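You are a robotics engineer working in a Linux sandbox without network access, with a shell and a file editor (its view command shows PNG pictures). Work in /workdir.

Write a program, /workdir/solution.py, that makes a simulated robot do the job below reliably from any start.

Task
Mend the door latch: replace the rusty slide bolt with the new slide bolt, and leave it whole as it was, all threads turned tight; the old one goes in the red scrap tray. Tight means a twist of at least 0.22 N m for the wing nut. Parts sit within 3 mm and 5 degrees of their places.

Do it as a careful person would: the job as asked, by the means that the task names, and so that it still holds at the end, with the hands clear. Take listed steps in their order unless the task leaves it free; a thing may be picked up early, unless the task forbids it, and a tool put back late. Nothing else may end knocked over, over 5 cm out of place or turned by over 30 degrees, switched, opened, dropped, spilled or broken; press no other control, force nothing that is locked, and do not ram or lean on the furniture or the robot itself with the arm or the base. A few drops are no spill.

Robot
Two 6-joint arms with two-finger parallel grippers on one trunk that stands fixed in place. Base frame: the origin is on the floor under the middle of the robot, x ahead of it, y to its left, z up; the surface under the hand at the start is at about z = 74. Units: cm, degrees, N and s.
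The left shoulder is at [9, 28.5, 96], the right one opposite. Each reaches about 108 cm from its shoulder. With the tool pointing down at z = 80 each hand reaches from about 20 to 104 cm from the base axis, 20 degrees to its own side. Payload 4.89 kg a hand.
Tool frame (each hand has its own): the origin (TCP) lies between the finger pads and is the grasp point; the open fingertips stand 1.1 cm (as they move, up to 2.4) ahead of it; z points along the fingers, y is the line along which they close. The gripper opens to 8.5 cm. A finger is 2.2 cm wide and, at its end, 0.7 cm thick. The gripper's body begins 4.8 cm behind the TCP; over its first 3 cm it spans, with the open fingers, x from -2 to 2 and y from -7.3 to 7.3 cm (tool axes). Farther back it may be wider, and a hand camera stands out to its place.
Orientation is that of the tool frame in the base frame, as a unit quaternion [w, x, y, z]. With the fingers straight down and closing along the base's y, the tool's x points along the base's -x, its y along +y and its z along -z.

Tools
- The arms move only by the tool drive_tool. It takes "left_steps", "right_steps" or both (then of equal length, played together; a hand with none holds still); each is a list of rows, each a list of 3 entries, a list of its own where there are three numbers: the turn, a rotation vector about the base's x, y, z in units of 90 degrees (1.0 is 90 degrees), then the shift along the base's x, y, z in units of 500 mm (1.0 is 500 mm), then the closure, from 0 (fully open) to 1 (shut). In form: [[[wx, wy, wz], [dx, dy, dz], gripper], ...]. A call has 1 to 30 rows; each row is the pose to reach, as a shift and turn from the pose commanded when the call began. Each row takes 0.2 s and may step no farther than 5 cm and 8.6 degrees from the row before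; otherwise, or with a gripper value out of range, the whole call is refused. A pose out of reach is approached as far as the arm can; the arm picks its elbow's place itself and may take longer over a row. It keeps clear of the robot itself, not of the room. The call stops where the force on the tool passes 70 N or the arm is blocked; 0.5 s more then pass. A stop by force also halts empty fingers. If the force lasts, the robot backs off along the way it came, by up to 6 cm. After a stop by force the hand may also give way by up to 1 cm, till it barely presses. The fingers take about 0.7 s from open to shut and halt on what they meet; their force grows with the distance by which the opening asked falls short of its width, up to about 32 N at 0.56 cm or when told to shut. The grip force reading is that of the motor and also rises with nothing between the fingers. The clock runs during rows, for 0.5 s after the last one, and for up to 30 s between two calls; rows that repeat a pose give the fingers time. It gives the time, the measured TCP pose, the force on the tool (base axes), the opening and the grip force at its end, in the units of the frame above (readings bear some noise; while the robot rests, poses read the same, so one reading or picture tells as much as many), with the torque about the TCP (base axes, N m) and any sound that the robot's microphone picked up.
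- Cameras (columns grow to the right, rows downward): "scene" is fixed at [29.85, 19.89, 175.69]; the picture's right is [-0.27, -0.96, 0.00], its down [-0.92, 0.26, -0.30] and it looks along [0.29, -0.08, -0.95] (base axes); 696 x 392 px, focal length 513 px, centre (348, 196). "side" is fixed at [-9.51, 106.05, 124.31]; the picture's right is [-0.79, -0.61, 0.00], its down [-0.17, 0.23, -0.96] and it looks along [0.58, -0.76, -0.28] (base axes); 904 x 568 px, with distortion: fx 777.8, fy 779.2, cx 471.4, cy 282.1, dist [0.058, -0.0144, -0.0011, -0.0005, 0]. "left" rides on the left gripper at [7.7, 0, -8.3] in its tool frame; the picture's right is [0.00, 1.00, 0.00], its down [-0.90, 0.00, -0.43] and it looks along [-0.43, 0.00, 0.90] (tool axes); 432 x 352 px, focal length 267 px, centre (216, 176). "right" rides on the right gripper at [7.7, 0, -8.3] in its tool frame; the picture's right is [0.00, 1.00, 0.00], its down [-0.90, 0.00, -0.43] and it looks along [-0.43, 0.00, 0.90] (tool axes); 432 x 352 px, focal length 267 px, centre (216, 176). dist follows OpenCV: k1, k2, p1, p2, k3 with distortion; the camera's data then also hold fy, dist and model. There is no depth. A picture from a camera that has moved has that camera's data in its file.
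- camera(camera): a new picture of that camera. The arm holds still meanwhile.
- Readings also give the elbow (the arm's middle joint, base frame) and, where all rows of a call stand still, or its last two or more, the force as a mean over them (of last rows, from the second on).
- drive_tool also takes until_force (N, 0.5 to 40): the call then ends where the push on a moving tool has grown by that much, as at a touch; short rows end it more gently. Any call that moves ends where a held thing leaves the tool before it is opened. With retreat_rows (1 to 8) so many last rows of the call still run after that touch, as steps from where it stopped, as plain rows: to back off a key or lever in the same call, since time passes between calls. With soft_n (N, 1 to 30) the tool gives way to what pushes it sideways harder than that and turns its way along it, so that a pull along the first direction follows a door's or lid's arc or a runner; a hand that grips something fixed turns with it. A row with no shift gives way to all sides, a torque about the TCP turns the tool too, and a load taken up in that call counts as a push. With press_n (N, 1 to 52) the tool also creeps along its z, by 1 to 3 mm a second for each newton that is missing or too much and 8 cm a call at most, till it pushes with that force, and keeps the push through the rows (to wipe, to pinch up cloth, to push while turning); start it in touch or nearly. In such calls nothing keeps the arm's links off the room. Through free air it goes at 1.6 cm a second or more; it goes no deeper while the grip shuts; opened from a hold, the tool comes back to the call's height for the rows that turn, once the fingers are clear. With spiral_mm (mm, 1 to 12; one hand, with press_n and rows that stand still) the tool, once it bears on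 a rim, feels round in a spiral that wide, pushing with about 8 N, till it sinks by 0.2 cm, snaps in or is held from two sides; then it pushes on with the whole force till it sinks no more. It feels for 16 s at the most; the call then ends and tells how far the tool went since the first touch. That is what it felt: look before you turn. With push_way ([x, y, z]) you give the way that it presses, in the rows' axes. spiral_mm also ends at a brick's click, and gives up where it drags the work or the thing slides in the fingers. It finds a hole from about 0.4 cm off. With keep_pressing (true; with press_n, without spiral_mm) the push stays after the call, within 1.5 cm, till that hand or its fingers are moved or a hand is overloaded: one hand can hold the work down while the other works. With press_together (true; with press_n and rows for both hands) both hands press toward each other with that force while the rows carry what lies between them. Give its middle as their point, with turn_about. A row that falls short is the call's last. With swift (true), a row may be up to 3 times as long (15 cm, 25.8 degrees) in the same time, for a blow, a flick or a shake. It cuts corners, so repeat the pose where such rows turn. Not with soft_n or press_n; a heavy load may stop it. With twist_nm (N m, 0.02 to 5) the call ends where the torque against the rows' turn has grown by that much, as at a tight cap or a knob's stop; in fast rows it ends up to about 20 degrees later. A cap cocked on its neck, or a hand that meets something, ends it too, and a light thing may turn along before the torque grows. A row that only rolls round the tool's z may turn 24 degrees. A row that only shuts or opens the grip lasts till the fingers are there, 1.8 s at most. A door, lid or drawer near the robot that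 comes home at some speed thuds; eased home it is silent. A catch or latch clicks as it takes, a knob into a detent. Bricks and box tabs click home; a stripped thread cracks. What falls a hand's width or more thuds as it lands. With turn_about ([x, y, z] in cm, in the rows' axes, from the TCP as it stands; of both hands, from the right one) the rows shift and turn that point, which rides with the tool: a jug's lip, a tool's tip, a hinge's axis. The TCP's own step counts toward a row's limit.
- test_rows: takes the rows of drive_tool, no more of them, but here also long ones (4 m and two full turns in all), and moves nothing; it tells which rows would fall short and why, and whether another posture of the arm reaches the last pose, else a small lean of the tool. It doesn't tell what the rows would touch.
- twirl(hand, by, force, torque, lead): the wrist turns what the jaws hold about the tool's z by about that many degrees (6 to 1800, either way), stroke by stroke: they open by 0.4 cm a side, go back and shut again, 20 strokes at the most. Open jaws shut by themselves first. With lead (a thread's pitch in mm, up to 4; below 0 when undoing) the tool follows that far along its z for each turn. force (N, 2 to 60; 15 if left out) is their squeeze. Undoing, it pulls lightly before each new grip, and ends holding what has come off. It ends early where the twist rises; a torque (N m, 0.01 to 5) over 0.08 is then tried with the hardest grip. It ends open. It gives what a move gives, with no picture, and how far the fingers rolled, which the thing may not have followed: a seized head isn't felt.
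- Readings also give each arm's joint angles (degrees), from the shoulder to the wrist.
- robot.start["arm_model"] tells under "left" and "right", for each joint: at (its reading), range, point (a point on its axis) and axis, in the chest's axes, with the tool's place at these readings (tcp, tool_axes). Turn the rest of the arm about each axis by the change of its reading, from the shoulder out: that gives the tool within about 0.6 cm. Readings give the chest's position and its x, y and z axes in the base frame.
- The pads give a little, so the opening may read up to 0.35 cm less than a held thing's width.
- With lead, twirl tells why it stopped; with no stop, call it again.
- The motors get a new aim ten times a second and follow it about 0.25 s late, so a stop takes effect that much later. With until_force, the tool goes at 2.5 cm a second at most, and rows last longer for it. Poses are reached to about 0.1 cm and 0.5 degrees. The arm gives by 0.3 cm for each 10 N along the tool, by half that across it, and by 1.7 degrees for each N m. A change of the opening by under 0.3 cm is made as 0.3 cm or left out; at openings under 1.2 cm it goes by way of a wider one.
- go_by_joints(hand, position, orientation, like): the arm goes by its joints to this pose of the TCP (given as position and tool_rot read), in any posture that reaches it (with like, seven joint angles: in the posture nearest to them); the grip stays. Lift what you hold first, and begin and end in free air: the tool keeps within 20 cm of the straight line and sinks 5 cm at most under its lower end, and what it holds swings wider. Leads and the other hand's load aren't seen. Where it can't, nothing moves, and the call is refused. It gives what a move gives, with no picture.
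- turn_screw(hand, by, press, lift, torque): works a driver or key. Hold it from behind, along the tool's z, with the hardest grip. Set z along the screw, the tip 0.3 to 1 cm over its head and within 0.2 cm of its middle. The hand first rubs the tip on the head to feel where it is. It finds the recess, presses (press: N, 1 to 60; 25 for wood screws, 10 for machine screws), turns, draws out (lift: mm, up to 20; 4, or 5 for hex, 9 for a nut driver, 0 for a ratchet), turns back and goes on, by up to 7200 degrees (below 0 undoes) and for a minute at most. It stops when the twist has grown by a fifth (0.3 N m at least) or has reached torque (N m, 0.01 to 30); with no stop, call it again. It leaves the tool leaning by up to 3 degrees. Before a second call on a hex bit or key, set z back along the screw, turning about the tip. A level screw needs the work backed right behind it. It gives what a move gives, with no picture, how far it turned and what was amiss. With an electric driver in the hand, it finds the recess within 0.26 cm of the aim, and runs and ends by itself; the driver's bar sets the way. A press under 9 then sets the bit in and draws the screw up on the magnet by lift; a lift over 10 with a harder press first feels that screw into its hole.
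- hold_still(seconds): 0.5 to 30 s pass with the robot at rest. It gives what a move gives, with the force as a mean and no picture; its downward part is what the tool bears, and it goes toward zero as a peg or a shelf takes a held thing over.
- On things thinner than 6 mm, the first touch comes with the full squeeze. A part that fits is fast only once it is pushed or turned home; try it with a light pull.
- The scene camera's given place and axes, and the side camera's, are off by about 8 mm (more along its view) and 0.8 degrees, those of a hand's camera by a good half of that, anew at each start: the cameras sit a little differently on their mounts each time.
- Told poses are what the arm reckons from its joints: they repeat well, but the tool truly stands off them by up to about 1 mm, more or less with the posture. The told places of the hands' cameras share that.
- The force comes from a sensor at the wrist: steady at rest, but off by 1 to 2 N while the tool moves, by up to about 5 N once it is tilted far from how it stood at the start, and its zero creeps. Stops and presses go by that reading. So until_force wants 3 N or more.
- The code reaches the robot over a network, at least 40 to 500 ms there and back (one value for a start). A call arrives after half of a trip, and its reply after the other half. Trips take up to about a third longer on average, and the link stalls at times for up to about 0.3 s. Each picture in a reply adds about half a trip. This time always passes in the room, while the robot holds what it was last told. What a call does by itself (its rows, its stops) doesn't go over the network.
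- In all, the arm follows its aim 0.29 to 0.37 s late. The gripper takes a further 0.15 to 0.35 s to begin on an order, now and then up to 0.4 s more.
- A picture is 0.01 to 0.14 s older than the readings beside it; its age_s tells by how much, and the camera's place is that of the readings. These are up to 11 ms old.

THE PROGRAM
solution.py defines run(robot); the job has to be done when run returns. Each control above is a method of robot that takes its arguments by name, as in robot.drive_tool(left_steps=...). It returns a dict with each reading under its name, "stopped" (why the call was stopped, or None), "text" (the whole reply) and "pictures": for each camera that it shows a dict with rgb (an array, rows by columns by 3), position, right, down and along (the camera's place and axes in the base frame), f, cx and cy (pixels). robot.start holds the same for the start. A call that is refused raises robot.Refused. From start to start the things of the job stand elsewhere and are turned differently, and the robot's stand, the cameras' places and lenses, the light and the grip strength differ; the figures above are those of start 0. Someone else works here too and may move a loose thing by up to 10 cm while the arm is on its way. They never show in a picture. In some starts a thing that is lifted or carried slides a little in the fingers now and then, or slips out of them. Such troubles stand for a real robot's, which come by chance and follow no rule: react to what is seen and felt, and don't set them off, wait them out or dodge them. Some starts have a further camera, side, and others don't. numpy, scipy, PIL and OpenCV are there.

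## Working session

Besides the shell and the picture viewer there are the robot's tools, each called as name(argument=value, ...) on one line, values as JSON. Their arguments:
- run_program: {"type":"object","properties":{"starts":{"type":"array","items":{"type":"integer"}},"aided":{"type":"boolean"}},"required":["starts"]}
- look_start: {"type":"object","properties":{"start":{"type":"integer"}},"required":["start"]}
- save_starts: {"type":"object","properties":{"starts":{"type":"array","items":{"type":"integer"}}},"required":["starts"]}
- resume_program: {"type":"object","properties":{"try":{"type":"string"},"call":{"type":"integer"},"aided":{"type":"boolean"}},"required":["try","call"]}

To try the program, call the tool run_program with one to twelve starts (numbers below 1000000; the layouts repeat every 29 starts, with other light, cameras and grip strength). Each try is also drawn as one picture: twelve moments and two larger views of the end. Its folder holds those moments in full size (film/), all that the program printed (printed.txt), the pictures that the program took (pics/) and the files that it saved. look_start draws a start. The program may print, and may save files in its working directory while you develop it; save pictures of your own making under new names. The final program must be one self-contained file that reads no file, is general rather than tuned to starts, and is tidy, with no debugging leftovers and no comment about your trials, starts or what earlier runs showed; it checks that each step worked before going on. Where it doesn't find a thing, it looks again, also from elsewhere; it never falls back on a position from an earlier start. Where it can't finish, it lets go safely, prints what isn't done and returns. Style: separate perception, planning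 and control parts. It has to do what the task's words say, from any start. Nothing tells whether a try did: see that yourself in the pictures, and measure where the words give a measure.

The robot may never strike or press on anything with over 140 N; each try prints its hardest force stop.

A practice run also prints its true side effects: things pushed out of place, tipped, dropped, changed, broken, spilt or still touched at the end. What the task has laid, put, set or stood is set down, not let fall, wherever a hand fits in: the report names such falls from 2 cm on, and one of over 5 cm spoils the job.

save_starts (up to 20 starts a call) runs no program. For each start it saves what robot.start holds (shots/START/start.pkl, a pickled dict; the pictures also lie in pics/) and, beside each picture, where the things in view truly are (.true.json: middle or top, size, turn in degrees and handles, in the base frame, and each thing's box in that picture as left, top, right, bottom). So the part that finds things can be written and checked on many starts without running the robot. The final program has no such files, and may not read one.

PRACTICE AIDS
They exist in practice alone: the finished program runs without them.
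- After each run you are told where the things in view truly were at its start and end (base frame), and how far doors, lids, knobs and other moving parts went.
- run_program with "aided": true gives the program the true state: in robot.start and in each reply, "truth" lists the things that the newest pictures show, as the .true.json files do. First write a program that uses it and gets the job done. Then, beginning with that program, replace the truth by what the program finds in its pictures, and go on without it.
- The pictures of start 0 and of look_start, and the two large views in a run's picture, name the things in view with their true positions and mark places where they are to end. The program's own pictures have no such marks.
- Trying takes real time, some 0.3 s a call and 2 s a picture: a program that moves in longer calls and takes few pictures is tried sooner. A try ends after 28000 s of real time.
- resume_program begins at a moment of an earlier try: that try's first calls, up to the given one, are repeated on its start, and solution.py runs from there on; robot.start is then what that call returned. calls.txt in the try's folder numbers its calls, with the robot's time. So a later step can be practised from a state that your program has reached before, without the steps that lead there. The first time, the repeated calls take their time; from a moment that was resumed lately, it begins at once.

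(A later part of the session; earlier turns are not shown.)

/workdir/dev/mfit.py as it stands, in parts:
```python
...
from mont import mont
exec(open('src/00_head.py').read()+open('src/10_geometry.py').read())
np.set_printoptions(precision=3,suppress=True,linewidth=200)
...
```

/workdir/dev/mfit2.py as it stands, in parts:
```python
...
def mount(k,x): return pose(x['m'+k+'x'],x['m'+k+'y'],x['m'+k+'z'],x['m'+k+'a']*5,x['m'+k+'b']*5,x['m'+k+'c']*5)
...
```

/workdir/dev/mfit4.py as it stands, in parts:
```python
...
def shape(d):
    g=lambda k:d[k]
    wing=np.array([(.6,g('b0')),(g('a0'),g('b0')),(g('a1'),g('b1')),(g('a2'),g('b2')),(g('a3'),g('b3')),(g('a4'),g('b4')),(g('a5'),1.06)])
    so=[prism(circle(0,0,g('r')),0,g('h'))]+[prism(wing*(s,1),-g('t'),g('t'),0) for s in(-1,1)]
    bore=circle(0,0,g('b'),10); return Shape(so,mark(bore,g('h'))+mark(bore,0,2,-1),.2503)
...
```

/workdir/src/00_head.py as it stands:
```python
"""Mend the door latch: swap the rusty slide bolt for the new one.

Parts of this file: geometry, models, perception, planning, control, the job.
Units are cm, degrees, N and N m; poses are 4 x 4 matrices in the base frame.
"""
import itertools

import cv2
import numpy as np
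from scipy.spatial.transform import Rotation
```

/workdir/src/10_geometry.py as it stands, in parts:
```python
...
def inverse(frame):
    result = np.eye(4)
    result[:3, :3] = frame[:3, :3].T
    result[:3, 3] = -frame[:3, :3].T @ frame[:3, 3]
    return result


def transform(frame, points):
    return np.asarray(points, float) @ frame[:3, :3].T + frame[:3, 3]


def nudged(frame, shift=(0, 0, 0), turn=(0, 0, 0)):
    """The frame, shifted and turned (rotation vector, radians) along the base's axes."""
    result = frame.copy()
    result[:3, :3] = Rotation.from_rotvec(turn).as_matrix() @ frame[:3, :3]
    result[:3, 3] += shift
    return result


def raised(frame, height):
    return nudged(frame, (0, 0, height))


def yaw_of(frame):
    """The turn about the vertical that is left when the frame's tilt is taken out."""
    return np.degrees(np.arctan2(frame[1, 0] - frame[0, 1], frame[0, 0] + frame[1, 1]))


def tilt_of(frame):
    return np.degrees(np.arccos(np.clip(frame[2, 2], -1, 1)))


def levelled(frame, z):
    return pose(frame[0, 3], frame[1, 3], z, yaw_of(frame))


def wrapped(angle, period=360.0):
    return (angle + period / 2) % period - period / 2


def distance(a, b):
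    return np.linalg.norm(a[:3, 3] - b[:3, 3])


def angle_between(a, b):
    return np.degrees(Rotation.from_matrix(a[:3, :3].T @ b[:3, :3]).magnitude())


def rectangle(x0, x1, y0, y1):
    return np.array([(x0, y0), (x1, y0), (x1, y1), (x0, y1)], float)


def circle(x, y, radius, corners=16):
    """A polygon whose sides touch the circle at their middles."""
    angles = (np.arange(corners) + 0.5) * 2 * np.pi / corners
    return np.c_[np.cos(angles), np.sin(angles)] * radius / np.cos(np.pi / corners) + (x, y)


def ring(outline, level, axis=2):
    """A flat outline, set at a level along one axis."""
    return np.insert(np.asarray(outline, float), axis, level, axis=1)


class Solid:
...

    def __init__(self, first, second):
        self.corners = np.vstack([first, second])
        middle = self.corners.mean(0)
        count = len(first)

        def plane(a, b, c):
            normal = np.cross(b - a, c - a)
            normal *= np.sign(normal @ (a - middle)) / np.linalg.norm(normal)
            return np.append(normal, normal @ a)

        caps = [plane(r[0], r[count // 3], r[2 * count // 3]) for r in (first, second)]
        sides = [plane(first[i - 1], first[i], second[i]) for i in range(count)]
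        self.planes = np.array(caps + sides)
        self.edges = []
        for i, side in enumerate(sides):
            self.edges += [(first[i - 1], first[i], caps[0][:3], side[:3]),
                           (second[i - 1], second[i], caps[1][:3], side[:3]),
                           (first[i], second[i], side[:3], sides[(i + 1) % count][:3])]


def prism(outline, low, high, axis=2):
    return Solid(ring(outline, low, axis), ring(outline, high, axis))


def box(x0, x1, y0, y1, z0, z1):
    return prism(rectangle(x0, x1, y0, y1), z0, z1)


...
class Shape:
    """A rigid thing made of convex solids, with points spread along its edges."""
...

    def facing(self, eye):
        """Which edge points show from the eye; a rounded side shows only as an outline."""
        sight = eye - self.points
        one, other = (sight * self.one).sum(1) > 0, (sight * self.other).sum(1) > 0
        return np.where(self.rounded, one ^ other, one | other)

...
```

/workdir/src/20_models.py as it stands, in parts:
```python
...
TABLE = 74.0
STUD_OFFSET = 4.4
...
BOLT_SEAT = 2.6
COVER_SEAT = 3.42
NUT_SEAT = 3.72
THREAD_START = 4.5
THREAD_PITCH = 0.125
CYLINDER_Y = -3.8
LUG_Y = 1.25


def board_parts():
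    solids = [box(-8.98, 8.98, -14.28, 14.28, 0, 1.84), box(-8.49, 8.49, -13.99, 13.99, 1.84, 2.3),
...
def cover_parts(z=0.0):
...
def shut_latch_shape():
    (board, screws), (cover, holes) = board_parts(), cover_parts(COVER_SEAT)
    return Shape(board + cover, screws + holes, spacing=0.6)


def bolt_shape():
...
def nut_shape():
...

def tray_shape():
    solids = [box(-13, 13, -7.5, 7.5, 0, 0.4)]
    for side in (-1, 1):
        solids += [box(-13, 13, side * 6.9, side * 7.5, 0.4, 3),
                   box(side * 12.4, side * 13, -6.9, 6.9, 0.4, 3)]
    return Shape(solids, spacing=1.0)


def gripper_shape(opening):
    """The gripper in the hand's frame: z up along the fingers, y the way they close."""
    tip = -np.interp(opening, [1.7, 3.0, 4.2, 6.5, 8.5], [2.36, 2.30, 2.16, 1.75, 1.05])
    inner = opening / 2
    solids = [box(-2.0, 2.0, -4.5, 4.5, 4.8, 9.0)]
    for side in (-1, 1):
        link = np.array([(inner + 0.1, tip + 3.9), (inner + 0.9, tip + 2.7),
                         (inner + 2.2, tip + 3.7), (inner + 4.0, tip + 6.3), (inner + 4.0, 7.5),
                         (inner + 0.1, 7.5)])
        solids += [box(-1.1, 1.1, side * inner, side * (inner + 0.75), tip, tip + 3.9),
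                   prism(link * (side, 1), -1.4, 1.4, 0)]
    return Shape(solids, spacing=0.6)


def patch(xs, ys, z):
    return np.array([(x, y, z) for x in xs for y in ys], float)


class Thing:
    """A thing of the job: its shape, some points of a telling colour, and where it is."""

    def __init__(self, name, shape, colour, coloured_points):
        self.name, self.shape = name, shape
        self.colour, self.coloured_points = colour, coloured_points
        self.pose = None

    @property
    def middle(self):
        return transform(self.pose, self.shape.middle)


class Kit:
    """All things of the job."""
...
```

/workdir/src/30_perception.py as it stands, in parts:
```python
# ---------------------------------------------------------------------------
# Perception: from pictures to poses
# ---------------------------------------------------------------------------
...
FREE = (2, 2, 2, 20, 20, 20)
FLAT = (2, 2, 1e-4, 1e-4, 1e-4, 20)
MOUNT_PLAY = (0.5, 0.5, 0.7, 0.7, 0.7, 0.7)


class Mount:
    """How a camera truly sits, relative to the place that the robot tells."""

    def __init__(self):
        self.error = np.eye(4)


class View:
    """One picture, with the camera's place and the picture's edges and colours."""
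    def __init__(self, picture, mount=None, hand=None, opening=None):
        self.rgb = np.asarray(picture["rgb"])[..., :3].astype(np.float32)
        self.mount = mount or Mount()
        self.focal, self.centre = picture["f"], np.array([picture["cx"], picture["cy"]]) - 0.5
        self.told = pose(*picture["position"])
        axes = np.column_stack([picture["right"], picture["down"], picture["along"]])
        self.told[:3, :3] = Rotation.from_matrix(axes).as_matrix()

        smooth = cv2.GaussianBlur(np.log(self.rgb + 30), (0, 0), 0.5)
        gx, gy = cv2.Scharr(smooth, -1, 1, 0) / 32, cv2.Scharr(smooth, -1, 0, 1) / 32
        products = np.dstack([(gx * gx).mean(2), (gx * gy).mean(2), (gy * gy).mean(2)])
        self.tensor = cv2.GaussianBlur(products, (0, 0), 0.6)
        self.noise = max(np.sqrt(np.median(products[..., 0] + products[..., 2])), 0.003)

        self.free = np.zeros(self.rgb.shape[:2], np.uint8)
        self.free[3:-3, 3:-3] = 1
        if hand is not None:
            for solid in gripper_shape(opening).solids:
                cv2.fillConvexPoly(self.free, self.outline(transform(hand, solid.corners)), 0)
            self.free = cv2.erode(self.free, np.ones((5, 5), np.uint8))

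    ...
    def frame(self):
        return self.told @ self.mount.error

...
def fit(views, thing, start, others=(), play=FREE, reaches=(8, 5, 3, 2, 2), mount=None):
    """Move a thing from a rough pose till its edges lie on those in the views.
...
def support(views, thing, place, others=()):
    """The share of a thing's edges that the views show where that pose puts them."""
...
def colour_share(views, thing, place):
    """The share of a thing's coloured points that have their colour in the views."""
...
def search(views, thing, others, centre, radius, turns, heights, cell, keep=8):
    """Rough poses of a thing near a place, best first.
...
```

View /workdir/v/a.png

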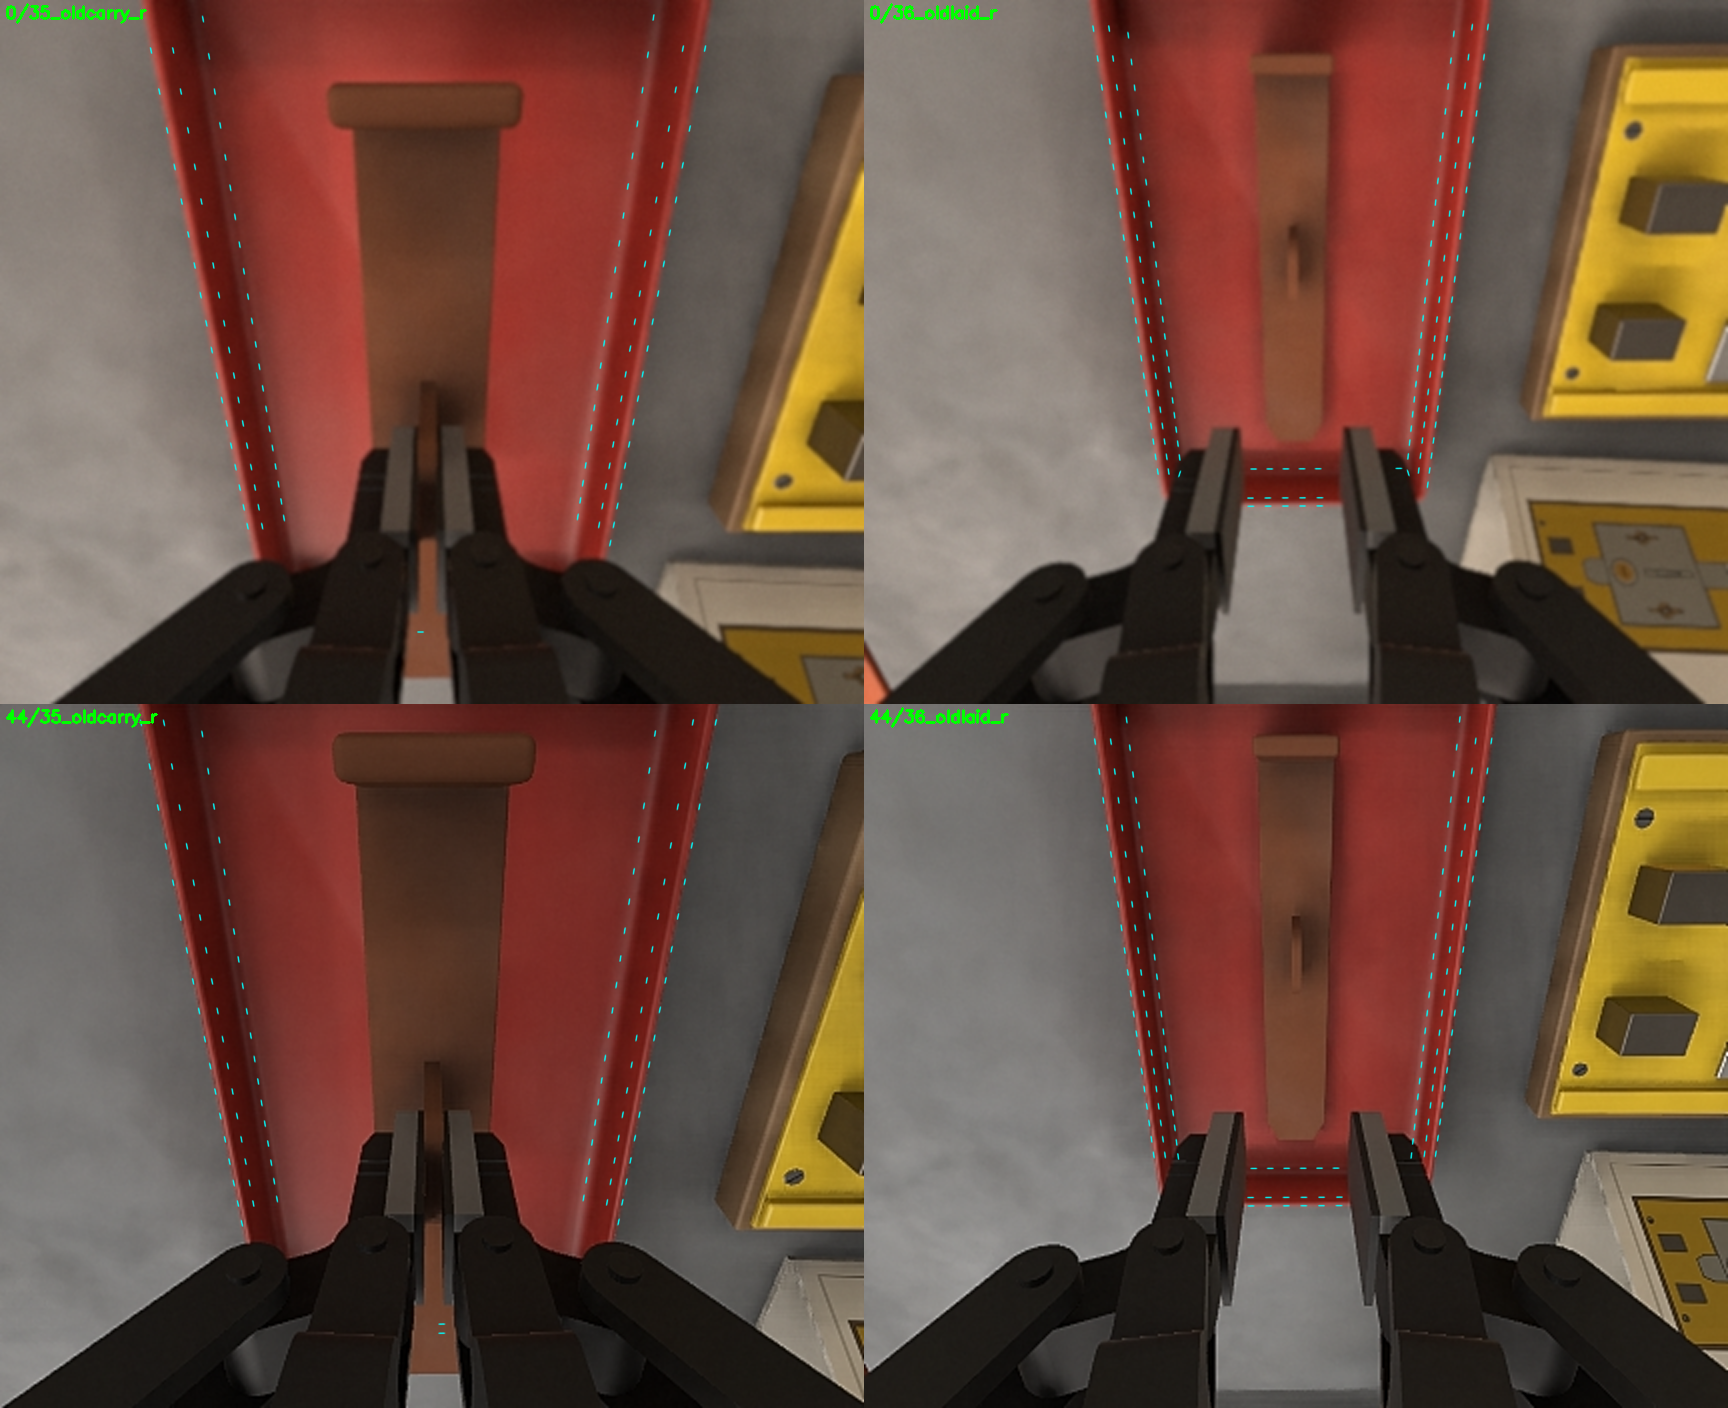

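```bash
cd /workdir; python - <<'E'
s=open('src/10_geometry.py').read()
s=s.replace('''def rectangle(x0''','''def between(a, b, share):
    """A pose on the way from a to b.  The yaw never passes through 180 degrees."""
    def parts(frame):
        yaw = yaw_of(frame)
        tilt = Rotation.from_matrix((pose(yaw=-yaw) @ frame)[:3, :3]).as_rotvec()
        return np.array([*frame[:3, 3], yaw, *tilt])

    mixed = (1 - share) * parts(a) + share * parts(b)
    return pose(*mixed[:4]) @ nudged(np.eye(4), turn=mixed[4:])


def spread(corners, stride, turn=8.0):
    """Poses from the first corner (left out) to the last, at most a stride and a turn apart."""
    poses = []
    for a, b in zip(corners, corners[1:]):
        angle = abs(yaw_of(b) - yaw_of(a))
        angle += angle_between(pose(yaw=-yaw_of(a)) @ a, pose(yaw=-yaw_of(b)) @ b)
        count = int(np.ceil(max(distance(a, b) / stride, angle / turn) - 1e-6))
        poses += [between(a, b, (k + 1) / count) for k in range(count)]
    return poses or [corners[-1]]


def rectangle(x0''')
s=s.replace('''    def __init__(self, first, second):
        self.corners = np.vstack([first, second])''','''    def __init__(self, first, second):
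        self.rings = first, second
        self.corners = np.vstack([first, second])''')
s=s.replace('''    def facing(self, eye):''','''    @functools.cached_property
    def surface(self):
        """Points all over the shape's edges and the end faces of its solids."""
        patches = [self.points, self.corners]
        for corners in (corners for solid in self.solids for corners in solid.rings):
            middle = corners.mean(0)
            for a, b in zip(corners, np.roll(corners, 1, axis=0)):
                rim = np.linspace(a, b, int(np.linalg.norm(b - a) / 0.4) + 2)
                count = int(np.linalg.norm(a - middle) / 0.4) + 2
                patches.append(np.linspace(rim, np.tile(middle, (len(rim), 1)), count))
        return np.vstack([patch.reshape(-1, 3) for patch in patches])

    def facing(self, eye):''')
open('src/10_geometry.py','w').write(s)
s=open('src/00_head.py').read()
s=s.replace('import itertools','import functools\nimport itertools')
open('src/00_head.py','w').write(s)

s=open('src/20_models.py').read()
a=s.index('def tray_shape')
s=s[:a]+'''def tray_shape():
    solids = [box(-12.85, 12.85, -7.35, 7.35, 0, TRAY_FLOOR)]
    for side in (-1, 1):
        solids += [box(-12.85, 12.85, side * 7.0, side * 7.35, TRAY_FLOOR, 3),
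                   box(side * 12.5, side * 12.85, -7.0, 7.0, TRAY_FLOOR, 3)]
    return Shape(solids, spacing=1.0)


@functools.lru_cache(maxsize=None)
def gripper_shape(opening, camera=False):
    """The gripper in the hand's frame: z up along the fingers, y the way they close."""
    tip = -np.interp(opening, [1.7, 3.0, 4.2, 6.5, 8.5], [2.36, 2.30, 2.16, 1.75, 1.05])
    inner = opening / 2
    solids = [box(-2.0, 2.0, -4.5, 4.5, 4.8, 9.0)]
    for side in (-1, 1):
        link = np.array([(inner + 0.1, tip + 3.9), (inner + 0.9, tip + 2.7),
                         (inner + 2.2, tip + 3.7), (inner + 4.0, tip + 6.3), (inner + 4.0, 7.5),
                         (inner + 0.1, 7.5)])
        solids += [box(-1.1, 1.1, side * inner, side * (inner + 0.75), tip, tip + 3.9),
                   prism(link * (side, 1), -1.4, 1.4, 0)]
    if camera:
        solids.append(box(-10.5, -2.0, -2.5, 2.5, 7.0, 12.0))
    return Shape(solids, spacing=0.6)


class Grasp:
    """A way to hold a thing: the hand's pose in the thing's frame, and the fingers' opening."""

    def __init__(self, pinch, yaw, lean, width, opening, drawback=0.0):
        self.pinch = np.array(pinch, float)
        depth = 1.2 + 1.1 * np.tan(np.radians(abs(lean)))
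        self.hand = pose(*pinch, yaw, lean) @ pose(z=depth)
        self.width, self.opening = width, opening
        self.drawback = drawback + abs(lean)


def bolt_grasps():
    return [Grasp((0, LUG_Y, 2.9), yaw, lean, 0.4, 2.5)
            for yaw in (90, -90) for lean in (0, -10, 10, -20, 20, -30, 30)]


def cover_grasps():
    return [Grasp((0, CYLINDER_Y, 1.7), yaw, lean, 3.2, 4.6, 20 * abs(np.sin(np.radians(yaw))))
            for yaw in range(0, 360, 30) for lean in (0, -15, 15, -30, 30)]


def nut_grasps():
    return [Grasp((0, 0, 1.52), yaw, lean, 1.67, 3.2)
            for yaw in (90, -90) for lean in (0, -20, 20)]


def patch(xs, ys, z):
    return np.array([(x, y, z) for x in xs for y in ys], float)


def both_ways(*angles):
    return [0, *angles, *(-angle for angle in angles)]


class Thing:
    """A thing of the job, and where it is.

    `leans` are the pitches and rolls in which it may lie after a fall, and
    `period` is the turn after which it looks the same.
    """

    def __init__(self, name, shape, colour, coloured_points, grasps=(), leans=(), period=360):
        self.name, self.shape = name, shape
        self.colour, self.coloured_points = colour, coloured_points
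        self.grasps, self.leans, self.period = grasps, list(leans), period
        self.pose = None

    @property
    def middle(self):
        return transform(self.pose, self.shape.middle)


def bolt(name, colour):
    return Thing(name, bolt_shape(), colour, patch((-0.9, 0.9), (-8, -6, -4, -2, 4.5, 6.5), 0.64),
                 bolt_grasps(), itertools.product(both_ways(15, 30, 55, 90), both_ways(7, 14, 21)))


def wing_nut():
    brass = np.vstack([patch((-0.6, 0.6), (0,), 1.07), patch((0,), (-1.4, 1.4), 1.4)])
    return Thing("wing nut", nut_shape(), "brass", brass, nut_grasps(),
                 itertools.product(both_ways(30, 60, 90, 120, 160), both_ways(25, 50)), 180)


class Kit:
    """All things of the job."""

    def __init__(self):
        paint = patch((-6, -4.5, 4.5, 6), (-8, 7.5, 10, 12.5), 2.3)
        self.shut_latch = Thing("latch", shut_latch_shape(), "yellow", paint)
        self.board = Thing("latch", Shape(*board_parts(), spacing=0.6), "yellow", paint)
        self.cover = Thing("cover", Shape(*cover_parts()), "brass",
                           ring(circle(0, CYLINDER_Y, 0.8, 8), 2.72), cover_grasps(),
                           itertools.product(both_ways(12, 24, 36), repeat=2))
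        self.old_bolt, self.new_bolt = bolt("rusty bolt", "rust"), bolt("new bolt", "grey")
        self.nuts = [wing_nut(), wing_nut()]
        self.tray = Thing("scrap tray", tray_shape(), "red",
                          patch((-11, -4, 4, 11), (-5.5, 5.5), TRAY_FLOOR), period=180)

    def besides(self, thing=None):
        """The other things whose places are known."""
        things = [self.board, self.cover, self.old_bolt, self.new_bolt, self.tray, *self.nuts]
        return [other for other in things if other is not thing and other.pose is not None]
'''
s=s.replace('LUG_Y = 1.25\n','LUG_Y = 1.25\nBOLT_Y = 0.75\nTRAY_FLOOR = 0.4\n')
open('src/20_models.py','w').write(s)

s=open('src/30_perception.py').read()
s=s.replace("gripper_shape(opening).solids","gripper_shape(round(opening, 1)).solids")
s=s.replace('''MOUNT_PLAY = ''','''SLIGHT = (0.2, 0.2, 1e-4, 1e-4, 1e-4, 0.5)
MOUNT_PLAY = ''')
s=s.replace('''class Mount:''','''# Shares of a thing's edges: from which a pose is believed, and from which no other is tried.
LIKELY = 0.42
SURE = 0.68


class Mount:''')
s+='''

def turns_of(thing, leans=((0, 0),)):
    step = 5 if thing.shape.radius > 5 else 15
    return [pose(yaw=yaw, pitch=pitch, roll=roll)
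            for pitch, roll in leans for yaw in range(0, thing.period, step)]


def best_fit(views, thing, starts, others, play, reaches=(8, 5, 3, 2, 2)):
    """The support and the pose of the best fit from any start, leaving out known things."""
    best = 0.0, None
    for start in starts:
        place = fit(views, thing, start, others, play, reaches)
        middle = transform(place, thing.shape.middle)
        if all(other.shape.radius != thing.shape.radius or np.linalg.norm(other.middle - middle) > 1
               for other in others):
            best = max(best, (support(views, thing, place, others), place), key=lambda b: b[0])
    return best


def recognise(views, thing, others, centre, expected=None):
    """A thing's pose from views of the ground round a centre, or None.

    It is sought where it is expected, then upright nearby, then as after a fall.
    """
    cell = 0.2 if thing.shape.radius < 5 else 0.35

    def candidates():
        yield [] if expected is None else [expected]
        yield search(views, thing, others, centre, 12, turns_of(thing), (TABLE, TABLE + 6), cell)
        if thing.leans:
            yield search(views, thing, others, centre, 9, turns_of(thing, thing.leans),
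                         (TABLE, TABLE + 4), 1.5 * cell, keep=12)

    score, place = 0.0, None
    for starts in candidates():
        score, place = max((score, place), best_fit(views, thing, starts, others, FREE),
                           key=lambda b: b[0])
        if score > SURE:
            break
    if score < LIKELY:
        return None
    levels = TABLE + np.array([0, TRAY_FLOOR, BOLT_SEAT, COVER_SEAT, NUT_SEAT])
    level = levels[np.abs(levels - place[2, 3]).argmin()]
    if tilt_of(place) < 8 and abs(level - place[2, 3]) < 0.25:
        flat = fit(views, thing, levelled(place, level), others, FLAT, (3, 2, 2))
        if support(views, thing, flat, others) > score - 0.05:
            return flat
    return place


def pose_in_hand(view, thing, expected, hand):
    """The support and the pose of a held thing, which may have slid or turned in the fingers."""
    to_thing = np.abs(expected[:3, :3].T @ hand[:3, :3])
    pivot = hand @ pose(z=-1.2)

    def attempt(shifts, turns, slides, pitches, yaws):
        starts = [raised(pivot @ pose(yaw=yaw, pitch=pitch) @ inverse(pivot) @ expected, -slide)
                  for slide in slides for pitch in pitches for yaw in yaws]
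        play = *(to_thing @ shifts), *(to_thing @ turns)
        return best_fit([view], thing, starts, (), play, (7, 4, 3, 2, 2))

    slid = attempt((0.05, 0.1, 0.6), (1e-4, 1e-4, 5), (0, 0.4, 0.8), [0], both_ways(3))
    turned = attempt((0.1, 0.1, 0.6), (2, 10, 5), [0], [0], [0])
    if max(slid[0], turned[0]) < 0.5:
        turned = attempt((0.3, 0.1, 1), (2, 10, 10), (0, 0.5, 1.2), both_ways(10), both_ways(8, 20))
    return turned if turned[0] > slid[0] + 0.08 else slid
'''
open('src/30_perception.py','w').write(s)
E
cat > src/40_planning.py <<'E'


# ---------------------------------------------------------------------------
# Planning: places, grasps and paths
# ---------------------------------------------------------------------------

CLEARANCE = 1.3
MOST_YAW = 125.0
# Behind the latch stands the instruction board.  Things swing only in front of this line.
FRONT_OF_LEAFLET = 8.0


class Terrain:
    """How high the known things stand, each widened by a margin."""

    CELL = 0.2
    CORNER = np.array([0.0, -80.0])
    SIZE = np.array([600, 800])

    def __init__(self, things, margin):
        heights = np.full(self.SIZE, TABLE, np.float32)
        for thing in things:
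            points = transform(thing.pose, thing.shape.surface)
            np.maximum.at(heights, self.cells(points), points[:, 2])
        width = 2 * round(margin / self.CELL) + 1
        self.heights = cv2.dilate(
            heights, cv2.getStructuringElement(cv2.MORPH_ELLIPSE, (width, width)))

    def cells(self, points):
        index = np.rint((points[:, :2] - self.CORNER) / self.CELL).astype(int)
        return tuple(np.clip(index, 0, self.SIZE - 1).T)

    def headroom(self, shape, place):
        """How far a shape at that place could sink before it touches."""
        points = transform(place, shape.surface)
        return (points[:, 2] - self.heights[self.cells(points)]).min()


class Place:
    """Where a thing is to go, and how it is set down there.

    It may first touch up to `gap` above its place; each of the `shifts` is one try.
    """

    gap = 1.0
    shifts = [(0, 0, 0)] * 2
    most_lean = 50.0
    exact = False

    def __init__(self, kit, thing):
        self.kit, self.thing = kit, thing
        self.anchor = kit.board

    def offsets(self):
        """The poses, relative to the anchor, in which the thing may be set down; best first."""
        raise NotImplementedError

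    def holds(self):
        """Whether the thing is there."""
        raise NotImplementedError


class Seat(Place):
    """A part's own place on the latch."""

    gap = 0.4
    shifts = [(0, 0, 0)] + [(x, y, 0) for x, y in [*circle(0, 0, 0.07, 4), *circle(0, 0, 0.14, 6)]]
    exact = True

    def __init__(self, kit, thing, offset):
        super().__init__(kit, thing)
        self.offset = offset

    @property
    def pose(self):
        return self.anchor.pose @ self.offset

    def offsets(self):
        return [self.offset]

    def holds(self, tolerance=0.17):
        return (distance(self.thing.pose, self.pose) < tolerance
                and angle_between(self.thing.pose, self.pose) < 2.5)


class Stud(Seat):
    """A wing nut's place.  The nut is set down on the start of the thread."""

    gap = 0.25
    most_lean = 5.0

    def __init__(self, kit, nut, side):
        super().__init__(kit, nut, pose(side * STUD_OFFSET, 0, NUT_SEAT))
        self.tight = False

    def offsets(self):
        return [raised(self.offset, THREAD_START - NUT_SEAT) @ pose(yaw=yaw) for yaw in (0, 180)]

    def carries(self):
        """Whether the nut is on this stud at all."""
        local = inverse(self.pose) @ self.thing.pose
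        return np.hypot(*local[:2, 3]) < 0.4 and abs(local[2, 3]) < 1.2 and tilt_of(local) < 15

    def holds(self, tolerance=0.2):
        return self.tight and distance(self.thing.pose, self.pose) < tolerance


class Scrap(Place):
    """The floor of the scrap tray."""

    def __init__(self, kit, thing):
        super().__init__(kit, thing)
        self.anchor = kit.tray

    def offsets(self):
        return [pose(z=TRAY_FLOOR, yaw=yaw) for yaw in (90, -90)]

    def holds(self):
        corners = transform(inverse(self.anchor.pose) @ self.thing.pose, self.thing.shape.corners)
        return np.all(np.abs(corners[:, :2]) < (12.9, 7.4)) and corners[:, 2].min() < 1.0


class Spot(Place):
    """Free table in front of the latch, near a wished point and away from shunned ones."""

    def __init__(self, kit, thing, wish, shunned=()):
        super().__init__(kit, thing)
        self.wish, self.shunned = wish, shunned

    def offsets(self):
        room = max(np.hypot(*self.thing.shape.corners[:, :2].T).max() + 1.5, 5.0)
        taken = np.vstack([transform(inverse(self.anchor.pose) @ other.pose, other.shape.points)
                           for other in self.kit.besides(self.thing)] + list(self.shunned))
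        points = patch(np.arange(-31, -12), np.arange(-26, 27), 0)
        gaps = np.array([np.hypot(*(taken - point)[:, :2].T).min() for point in points])
        costs = np.hypot(*(points[:, :2] - self.wish).T) + 100 * np.maximum(room - gaps, 0)
        return [pose(*points[costs.argmin()], yaw) for yaw in (0, 45, -45, 90, -90, 135, -135, 180)]

    def holds(self):
        corners = transform(inverse(self.anchor.pose) @ self.thing.pose, self.thing.shape.corners)
        return (tilt_of(self.thing.pose) < 4 and abs(self.thing.pose[2, 3] - TABLE) < 0.2
                and corners[:, 0].max() < -10.0)


def transfers(place, grasps, picking=True):
    """The ways to bring a thing to a place, as (grasp, offset, hand poses); best first."""
    thing, ways = place.thing, []
    terrain = Terrain(place.kit.besides(thing), 0.3)
    for rank, offset in enumerate(place.offsets()):
        for grasp in grasps:
            put = place.anchor.pose @ offset @ grasp.hand
            hands = [thing.pose @ grasp.hand, put] if picking else [put]
            if tilt_of(put) <= place.most_lean and all(
                    abs(yaw_of(hand)) <= MOST_YAW and tilt_of(hand) <= Place.most_lean
                    for hand in hands):
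                cost = grasp.drawback + 3 * rank + sum(
                    0.5 * tilt_of(hand) + 0.1 * max(abs(yaw_of(hand)) - 80, 0) for hand in hands)
                ways.append((cost, grasp, offset, hands))
    for _, grasp, offset, hands in sorted(ways, key=lambda way: way[0]):
        if all(terrain.headroom(gripper_shape(opening, True), hand) > 0.05
               for opening in (grasp.width, grasp.opening) for hand in hands):
            yield grasp, offset, hands


def route(start, goal, front):
    """The corners of a way that turns and goes sideways only at x up to `front`."""
    return [start, *(nudged(end, (min(front - end[0, 3], 0), 0, 0)) for end in (start, goal)), goal]


def carrying_path(kit, thing, held, width, start, goal):
    """Hand poses from above start to above goal that keep the held thing low, but clear."""
    terrain = Terrain(kit.besides(thing), 1.5)
    gripper = gripper_shape(width, True)
    middle = pose(*transform(held, thing.shape.middle))
    front = kit.board.pose[0, 3] + FRONT_OF_LEAFLET - thing.shape.radius
    corners = route(start @ middle, goal @ middle, front)
    hands = [start] + [frame @ inverse(middle) for frame in spread(corners, 1.5, 6)]
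    hands = [raised(hand, CLEARANCE - min(terrain.headroom(thing.shape, hand @ held),
                                          terrain.headroom(gripper, hand))) for hand in hands]
    heights, index = np.array([hand[2, 3] for hand in hands]), np.arange(len(hands))
    return [raised(hand, (heights - 1.5 * np.abs(index - k)).max() - heights[k])
            for k, hand in enumerate(hands)]
E
cat > src/50_control.py <<'E'


# ---------------------------------------------------------------------------
# Control: one arm
#
# The hand's frame is the tool's, turned over: its z points up along the
# fingers, and at yaw 0 its camera is on the robot's side.
# ---------------------------------------------------------------------------

WIDE = 8.52
SHUT = 0.0
MOST_ROWS = 30


class Setback(Exception):
    """A step went wrong, and may be tried again."""


class Arm:
    """Drives one arm, and keeps track of the pose and opening that it was last told."""

    def __init__(self, robot, side):
        self.robot, self.side = robot, side
        self.readings = robot.start
        self.mount = Mount()
        self.aim, self.opening = self.hand, WIDE

    @property
    def hand(self):
        w, x, y, z = self.readings[f"{self.side}_tool_rot"]
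        hand = pose(*self.readings[f"{self.side}_position"])
        hand[:3, :3] = Rotation.from_quat([x, y, z, w]).as_matrix() @ np.diag([-1, 1, -1])
        return hand

    @property
    def width(self):
        return self.readings[f"{self.side}_width"]

    @property
    def twist(self):
        return self.readings[f"{self.side}_moment"][2]

    def look(self):
        picture = self.robot.camera(camera=self.side)["pictures"][self.side]
        return View(picture, self.mount, self.hand, self.width)

    def rows(self, poses, opening):
        closure = float(np.clip(1 - opening / WIDE, 0, 1))
        rows, before = [], np.zeros(3)
        for goal in poses:
            turn = Rotation.from_matrix(goal[:3, :3] @ self.aim[:3, :3].T).as_rotvec(degrees=True)
            if np.linalg.norm(turn - before) > 270:
                turn *= 1 - 360 / np.linalg.norm(turn)
            before = turn
            shift = goal[:3, 3] - self.aim[:3, 3]
            rows.append([(turn / 90).tolist(), (shift / 50).tolist(), closure])
        return rows

    def reaches(self, goal):
        rows = self.rows([between(self.aim, goal, 0.5), goal], self.opening)
        return "fall short" not in self.robot.test_rows(**{f"{self.side}_steps": rows})["text"]

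    def drive(self, *legs, **limits):
        """Play legs of (poses, opening).  Returns why the robot stopped on the way, or None."""
        steps = [(goal, opening) for poses, opening in legs for goal in poses]
        for first in range(0, len(steps), MOST_ROWS):
            poses, openings = zip(*steps[first:first + MOST_ROWS])
            rows = [[turn, shift, self.rows([self.aim], opening)[0][2]]
                    for (turn, shift, _), opening in zip(self.rows(poses, WIDE), openings)]
            self.readings = self.robot.drive_tool(**{f"{self.side}_steps": rows}, **limits)
            self.opening = openings[-1]
            if self.readings["stopped"]:
                hand, line = self.hand, spread([self.aim, *poses], 0.03, 0.4)
                self.aim = min([self.aim, *line],
                               key=lambda p: distance(p, hand) + 0.05 * angle_between(p, hand))
                return self.readings["stopped"]
            self.aim = poses[-1]
        return None

    def move(self, *corners, stride=4.0, opening=None):
        """Go through free air by these corners, and make up for what the arm ends off."""
        opening = self.opening if opening is None else opening
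        for _ in range(3):
            poses = spread([self.aim, *corners], stride)
            stopped = self.drive((poses + poses[-1:], opening))
            if stopped:
                raise Setback(stopped)
            off = self.hand[:3, 3] - self.aim[:3, 3]
            if np.linalg.norm(off) < 0.17 and angle_between(self.hand, self.aim) < 1.0:
                self.aim = nudged(self.aim, 0.3 * off,
                                  (0, 0, 0.3 * np.radians(yaw_of(self.hand) - yaw_of(self.aim))))
                return
            self.aim, corners = self.hand, corners[-1:]

    def feel(self, goal, force, stride):
        """Go straight to a pose, but stop at that much force.  Tells whether it stopped."""
        poses = spread([self.aim, goal], stride)
        return self.drive((poses, self.opening), until_force=force) is not None

    def set_opening(self, opening):
        self.drive(([self.aim] * 3, opening))

    def holds(self, width):
        return self.opening == SHUT and abs(self.width - width) < 0.25
E
cat > src/60_job.py <<'E'


# ---------------------------------------------------------------------------
# The job
# ---------------------------------------------------------------------------

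TRAVEL_HEIGHT = TABLE + 14.0
HIGH = TABLE + 31.0
HOVER = 4.0
NUT_GRIP = 2.72
CLEAR_OF_WINGS = 4.8
TIGHT = 0.45
ATTEMPTS = 7


class Failure(Exception):
    """The job can't go on."""


class Hands:
    """The two arms, of which one works while the other waits at the side."""

    def __init__(self, robot, kit):
        self.robot, self.kit = robot, kit
        self.arms = {side: Arm(robot, side) for side in ("left", "right")}
        self.latch_for = {}
        self.arm = None

    def use(self, side):
        """Each arm has its own idea of the latch's place, since each reckons a little off."""
        if self.arm is not self.arms[side]:
            self.park()
            self.arm = self.arms[side]
            self.kit.board.pose = self.latch_for.get(side, self.kit.board.pose)
        return self.arm

    def use_for(self, y):
        return self.use("left" if y > -1.0 else "right")

    def park(self):
        if self.arm is not None:
            self.travel(pose(42, 50 if self.arm.side == "left" else -50, HIGH), WIDE)
            self.arm = None

    @property
    def front(self):
        board = self.kit.board.pose
        return np.inf if board is None else board[0, 3] + FRONT_OF_LEAFLET - 2

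    def travel(self, goal, opening):
        """Bring the empty hand up, over and down to a pose."""
        arm = self.arm
        if arm.aim[2, 3] < TRAVEL_HEIGHT - 0.5:
            arm.move(raised(arm.aim, TRAVEL_HEIGHT - arm.aim[2, 3]))
        above = raised(goal, max(TRAVEL_HEIGHT - goal[2, 3], 0))
        arm.move(*route(arm.aim, above, self.front), goal, opening=opening)

    def look_from(self, x, y, z, yaw):
        """A view from there, or from as near as the arm gets while clear of the leaflet."""
        shoulder = np.array([0.0, 40.0 if self.arm.side == "left" else -40.0])
        back = shoulder - (x, y)
        for step in range(0, 30, 2):
            spot = (x, y) + step * back / np.linalg.norm(back)
            goal = pose(*spot, np.clip(TRAVEL_HEIGHT + 2 * (spot[0] - self.front), z, HIGH), yaw)
            if self.arm.reaches(goal):
                break
        self.travel(goal, WIDE)
        return self.arm.look()


class Finder:
    """Moves the cameras about to find the things."""

    def __init__(self, hands):
        self.hands, self.kit = hands, hands.kit

    def hints(self, thing, centre, radius):
        """Where the scene camera suggests that a thing lies, likeliest first."""
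        views = [View(self.hands.robot.camera(camera="scene")["pictures"]["scene"])]
        others = self.kit.besides(thing)
        places = [fit(views, thing, place, others, FLAT, (4, 3, 2)) for place in
                  search(views, thing, others, centre, radius, turns_of(thing), (TABLE,) * 2, 0.6)]
        places = [place for place in places if place[0, 3] < self.hands.front + 18]
        return sorted(places, key=lambda place: -support(views, thing, place, others)
                      - 0.3 * colour_share(views, thing, place))[:3]

    def survey(self):
        """Find the latch, the tray and the new bolt, and learn how the hands' cameras sit."""
        hands, kit = self.hands, self.kit
        for side in hands.arms:
            hands.use(side)
        hands.park()
        hints = self.hints(kit.shut_latch, (65, 0), 35)
        tray_hints = self.hints(kit.tray, (65, 0), 50)
        grid = [pose(x, y) for x in (70, 50) for y in (0, 20, -20)]
        if not any(self.measure_latch(guess) for guess in hints + grid):
            raise Failure("the latch was not found")
        hands.park()
        bolt_hints = self.hints(kit.new_bolt, kit.board.pose[:2, 3] - (5, 0), 50)
        self.locate(kit.tray, tray_hints)
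        self.locate(kit.new_bolt, bolt_hints)

    def measure_latch(self, guess):
        hands, kit, latch = self.hands, self.kit, self.kit.shut_latch
        x, y = guess[:2, 3]
        hands.use_for(y)
        views = [hands.look_from(x - 4, y, HIGH, 0)]
        starts = search(views, latch, (), (x, y), 14, turns_of(latch), (TABLE,) * 2, 0.3, keep=4)
        _, place = best_fit(views, latch, starts, (), FLAT)
        if place is None or colour_share(views, latch, place) < 0.5:
            return False
        kit.board.pose = place
        for side in sorted(hands.arms, key=lambda side: side != hands.arm.side):
            arm = hands.use(side)
            arm.mount.error, views = np.eye(4), []
            x, y = place[:2, 3]
            for dx, dy, dz, yaw in ((0, 0, 8, 0), (-2, -6, 0, 0), (-2, 6, 0, 0), (0, 0, 0, 90),
                                    (0, 0, 0, -90)):
                views.append(hands.look_from(x + dx, y + dy, TRAVEL_HEIGHT + dz, yaw))
                place = fit(views, latch, place, (), FLAT, (14, 10, 7, 5, 3, 2), arm.mount)
            if support(views, latch, place) < 0.55:
                kit.board.pose, hands.latch_for = None, {}
                return False
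            kit.board.pose = hands.latch_for[side] = place
        kit.cover.pose = place @ pose(z=COVER_SEAT)
        kit.old_bolt.pose = place @ pose(0, BOLT_Y, BOLT_SEAT)
        for nut, side in zip(kit.nuts, (-1, 1)):
            nut.pose = place @ pose(side * STUD_OFFSET, 0, NUT_SEAT)
        return True

    def locate(self, thing, hints=None):
        """Measure a thing's pose: where it should be, and failing that all over the table."""
        for guess in [thing.pose] if hints is None else hints:
            if self.confirm(thing, guess):
                return
        last = (self.kit.board.pose if thing.pose is None else thing.pose)[:2, 3]
        grid = patch((-26, -12, 2), range(-42, 43, 14), 0)[:, :2] + self.kit.board.pose[:2, 3]
        for centre in sorted([last, *grid], key=lambda point: np.linalg.norm(point - last)):
            self.hands.use_for(centre[1])
            views = [self.hands.look_from(*centre, TABLE + 24, yaw) for yaw in (-45, 45)]
            found = recognise(views, thing, self.kit.besides(thing), centre)
            if found is not None and self.confirm(thing, found):
                return
        raise Failure(f"the {thing.name} was not found")

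    def confirm(self, thing, guess):
        """Look at a guessed pose from two sides; follow the thing if it lies farther off."""
        hands, kit = self.hands, self.kit
        for _ in range(3):
            x, y, _ = transform(guess, thing.shape.middle)
            if hands.arm is None or not hands.arm.reaches(pose(x - 6, y, TRAVEL_HEIGHT)):
                hands.use_for(y)
            height = max(TRAVEL_HEIGHT, TABLE + 1.4 * thing.shape.radius)
            across = wrapped(yaw_of(guess), 180)
            views = [hands.look_from(x, y, height, yaw)
                     for yaw in (across - np.copysign(75, across), across)]
            found = recognise(views, thing, kit.besides(thing), (x, y), guess)
            if found is None:
                return False
            thing.pose = found
            if distance(found, guess) < 3 and abs(wrapped(yaw_of(found) - across, 180)) < 25:
                self.check_latch(views)
                return True
            guess = found
        return True

    def check_latch(self, views):
        """Correct the latch's place for the arm's present posture, if the views show it well."""
        board = self.kit.board
        if np.hypot(*(self.hands.arm.hand - board.pose)[:2, 3]) < 8:
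            others = self.kit.besides(board)
            score, place = best_fit(views, board, [self.hands.latch_for[self.hands.arm.side]],
                                    others, SLIGHT, (4, 3, 2))
            if score > LIKELY:
                board.pose = place


class Wrench:
    """Turns a wing nut on its stud by half turns, with the fingers on its hub."""

    def __init__(self, arm, stud, height):
        self.arm, self.stud, self.height = arm, stud, height

    def hand_at(self, yaw):
        return pose(*self.stud.pose[:2, 3], TABLE + self.height + NUT_GRIP, yaw)

    def grip_again(self, yaw):
        """Let go, roll to that yaw and grip the hub."""
        arm = self.arm
        level = self.hand_at(yaw_of(arm.aim))
        rolls = spread([level, self.hand_at(yaw)], 1, 23)
        stopped = arm.drive(([arm.aim, level], CLEAR_OF_WINGS), (rolls, CLEAR_OF_WINGS),
                            (rolls[-1:] * 2, SHUT))
        if stopped or not 1.3 < arm.width < 2.3:
            raise Setback(stopped or "the wing nut is not between the fingers")

    def turn(self, yaw, step=23, **limits):
        """Turn the gripped nut to that yaw.  Tells whether the turn was stopped."""
        arm = self.arm
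        start = yaw_of(arm.aim)
        rolls = spread([arm.aim, arm.aim @ pose(yaw=yaw - start)], 1, step)
        stopped = arm.drive((rolls, SHUT), **limits)
        risen = (yaw_of(arm.aim) - start) / 360 * THREAD_PITCH
        self.height = np.clip(self.height + risen, NUT_SEAT, THREAD_START + 0.1)
        return stopped is not None

    def on_thread(self):
        """Whether the gripped nut stays on under a light pull."""
        before = self.arm.aim
        stays = self.arm.feel(raised(before, 0.4), 4, 0.1)
        stays = stays or self.arm.hand[2, 3] < before[2, 3] + 0.2
        self.arm.drive(([before], SHUT))
        return stays

    def undo(self):
        """Unscrew the gripped nut; it ends in the fingers, off its thread."""
        for _ in range(24):
            self.turn(90)
            if self.height > THREAD_START - 0.01 and not self.on_thread():
                return
            self.grip_again(-90)
        raise Setback("the wing nut does not come off")

    def start(self, held):
        """Catch the thread with the held nut, which rests on it.  Tells whether it caught."""
        arm = self.arm
        axis = pose(*(arm.aim @ held)[:3, 3], yaw_of(arm.aim))
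        hand = inverse(axis) @ arm.aim
        for press in (0.12, 0.18, 0.24):
            back, ahead = (pose(*axis[:3, 3], yaw) for yaw in (90, -90))
            corners = [arm.aim @ inverse(hand), back, raised(back, -press), raised(ahead, -press)]
            arm.drive(([frame @ hand for frame in spread(corners, 1, 8)], SHUT), twist_nm=0.3)
            if self.on_thread():
                return True
        return False

    def do_up(self):
        """Screw the started nut down and tighten it.  Tells whether it got tight."""
        for _ in range(20):
            self.grip_again(90)
            near_seat = self.height < NUT_SEAT + 0.2
            if self.turn(-90, 8 if near_seat else 23, twist_nm=0.2) and self.tighten():
                return True
        return False

    def tighten(self):
        """Turn on in small steps till the twist stays high enough, or turns out to be low."""
        arm = self.arm
        for _ in range(80):
            if yaw_of(arm.aim) < -95:
                self.grip_again(yaw_of(arm.aim) + 180)
            self.turn(yaw_of(arm.aim) - 3)
            twists = [arm.twist]
            while len(twists) < 3 and np.mean(twists) > TIGHT:
                arm.set_opening(SHUT)
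                twists.append(arm.twist)
            if np.mean(twists) > TIGHT:
                return True
            if yaw_of(arm.aim) < -90 and abs(arm.twist) < 0.1:
                return False
        return False


class Job:
    """Takes the latch apart and puts it together again, checking each step."""

    def __init__(self, robot):
        self.kit = kit = Kit()
        self.hands = Hands(robot, kit)
        self.finder = Finder(self.hands)
        self.studs = [Stud(kit, nut, side) for nut, side in zip(kit.nuts, (-1, 1))]
        self.channel = Seat(kit, kit.new_bolt, pose(0, BOLT_Y, BOLT_SEAT))
        self.cover_seat = Seat(kit, kit.cover, pose(z=COVER_SEAT))
        self.wishes = {kit.nuts[0]: (-14, -14), kit.nuts[1]: (-21, -15), kit.cover: (-19, 0),
                       kit.old_bolt: (-20, -20), kit.new_bolt: (-20, 20)}
        self.held = None

    def steps(self):
        return [("finding the things", self.finder.survey),
                ("taking off the wing nuts", self.take_off_nuts),
                ("taking off the cover", self.take_off_cover),
                ("putting the rusty bolt in the tray", self.scrap_old_bolt),
                ("fitting the new bolt and the cover", self.fit_bolt_and_cover),
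                ("tightening the wing nuts", self.put_on_nuts),
                ("checking the latch", self.check)]

    def take_off_nuts(self):
        for nut in self.kit.nuts:
            self.bring(self.spot(nut))

    def take_off_cover(self):
        self.bring(self.spot(self.kit.cover))

    def scrap_old_bolt(self):
        self.finder.locate(self.kit.old_bolt)
        self.bring(Scrap(self.kit, self.kit.old_bolt))

    def fit_bolt_and_cover(self):
        for _ in range(3):
            self.bring(self.channel)
            self.bring(self.cover_seat)
            self.finder.locate(self.kit.new_bolt)
            if self.channel.holds(0.25):
                return
            self.take_off_cover()
        raise Failure("the new bolt does not stay in its place")

    def put_on_nuts(self):
        for stud in self.studs:
            self.bring(stud)

    def check(self):
        for seat in (self.cover_seat, self.channel):
            self.finder.locate(seat.thing)
            if not seat.holds(0.3):
                raise Failure(f"the {seat.thing.name} has shifted")

    def spot(self, thing, shunned=()):
        return Spot(self.kit, thing, self.wishes[thing], shunned)

    def bring(self, place):
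        """Bring a thing to a place, from wherever it is or falls, till it is seen there."""
        thing = place.thing
        for attempt in range(ATTEMPTS + 1):
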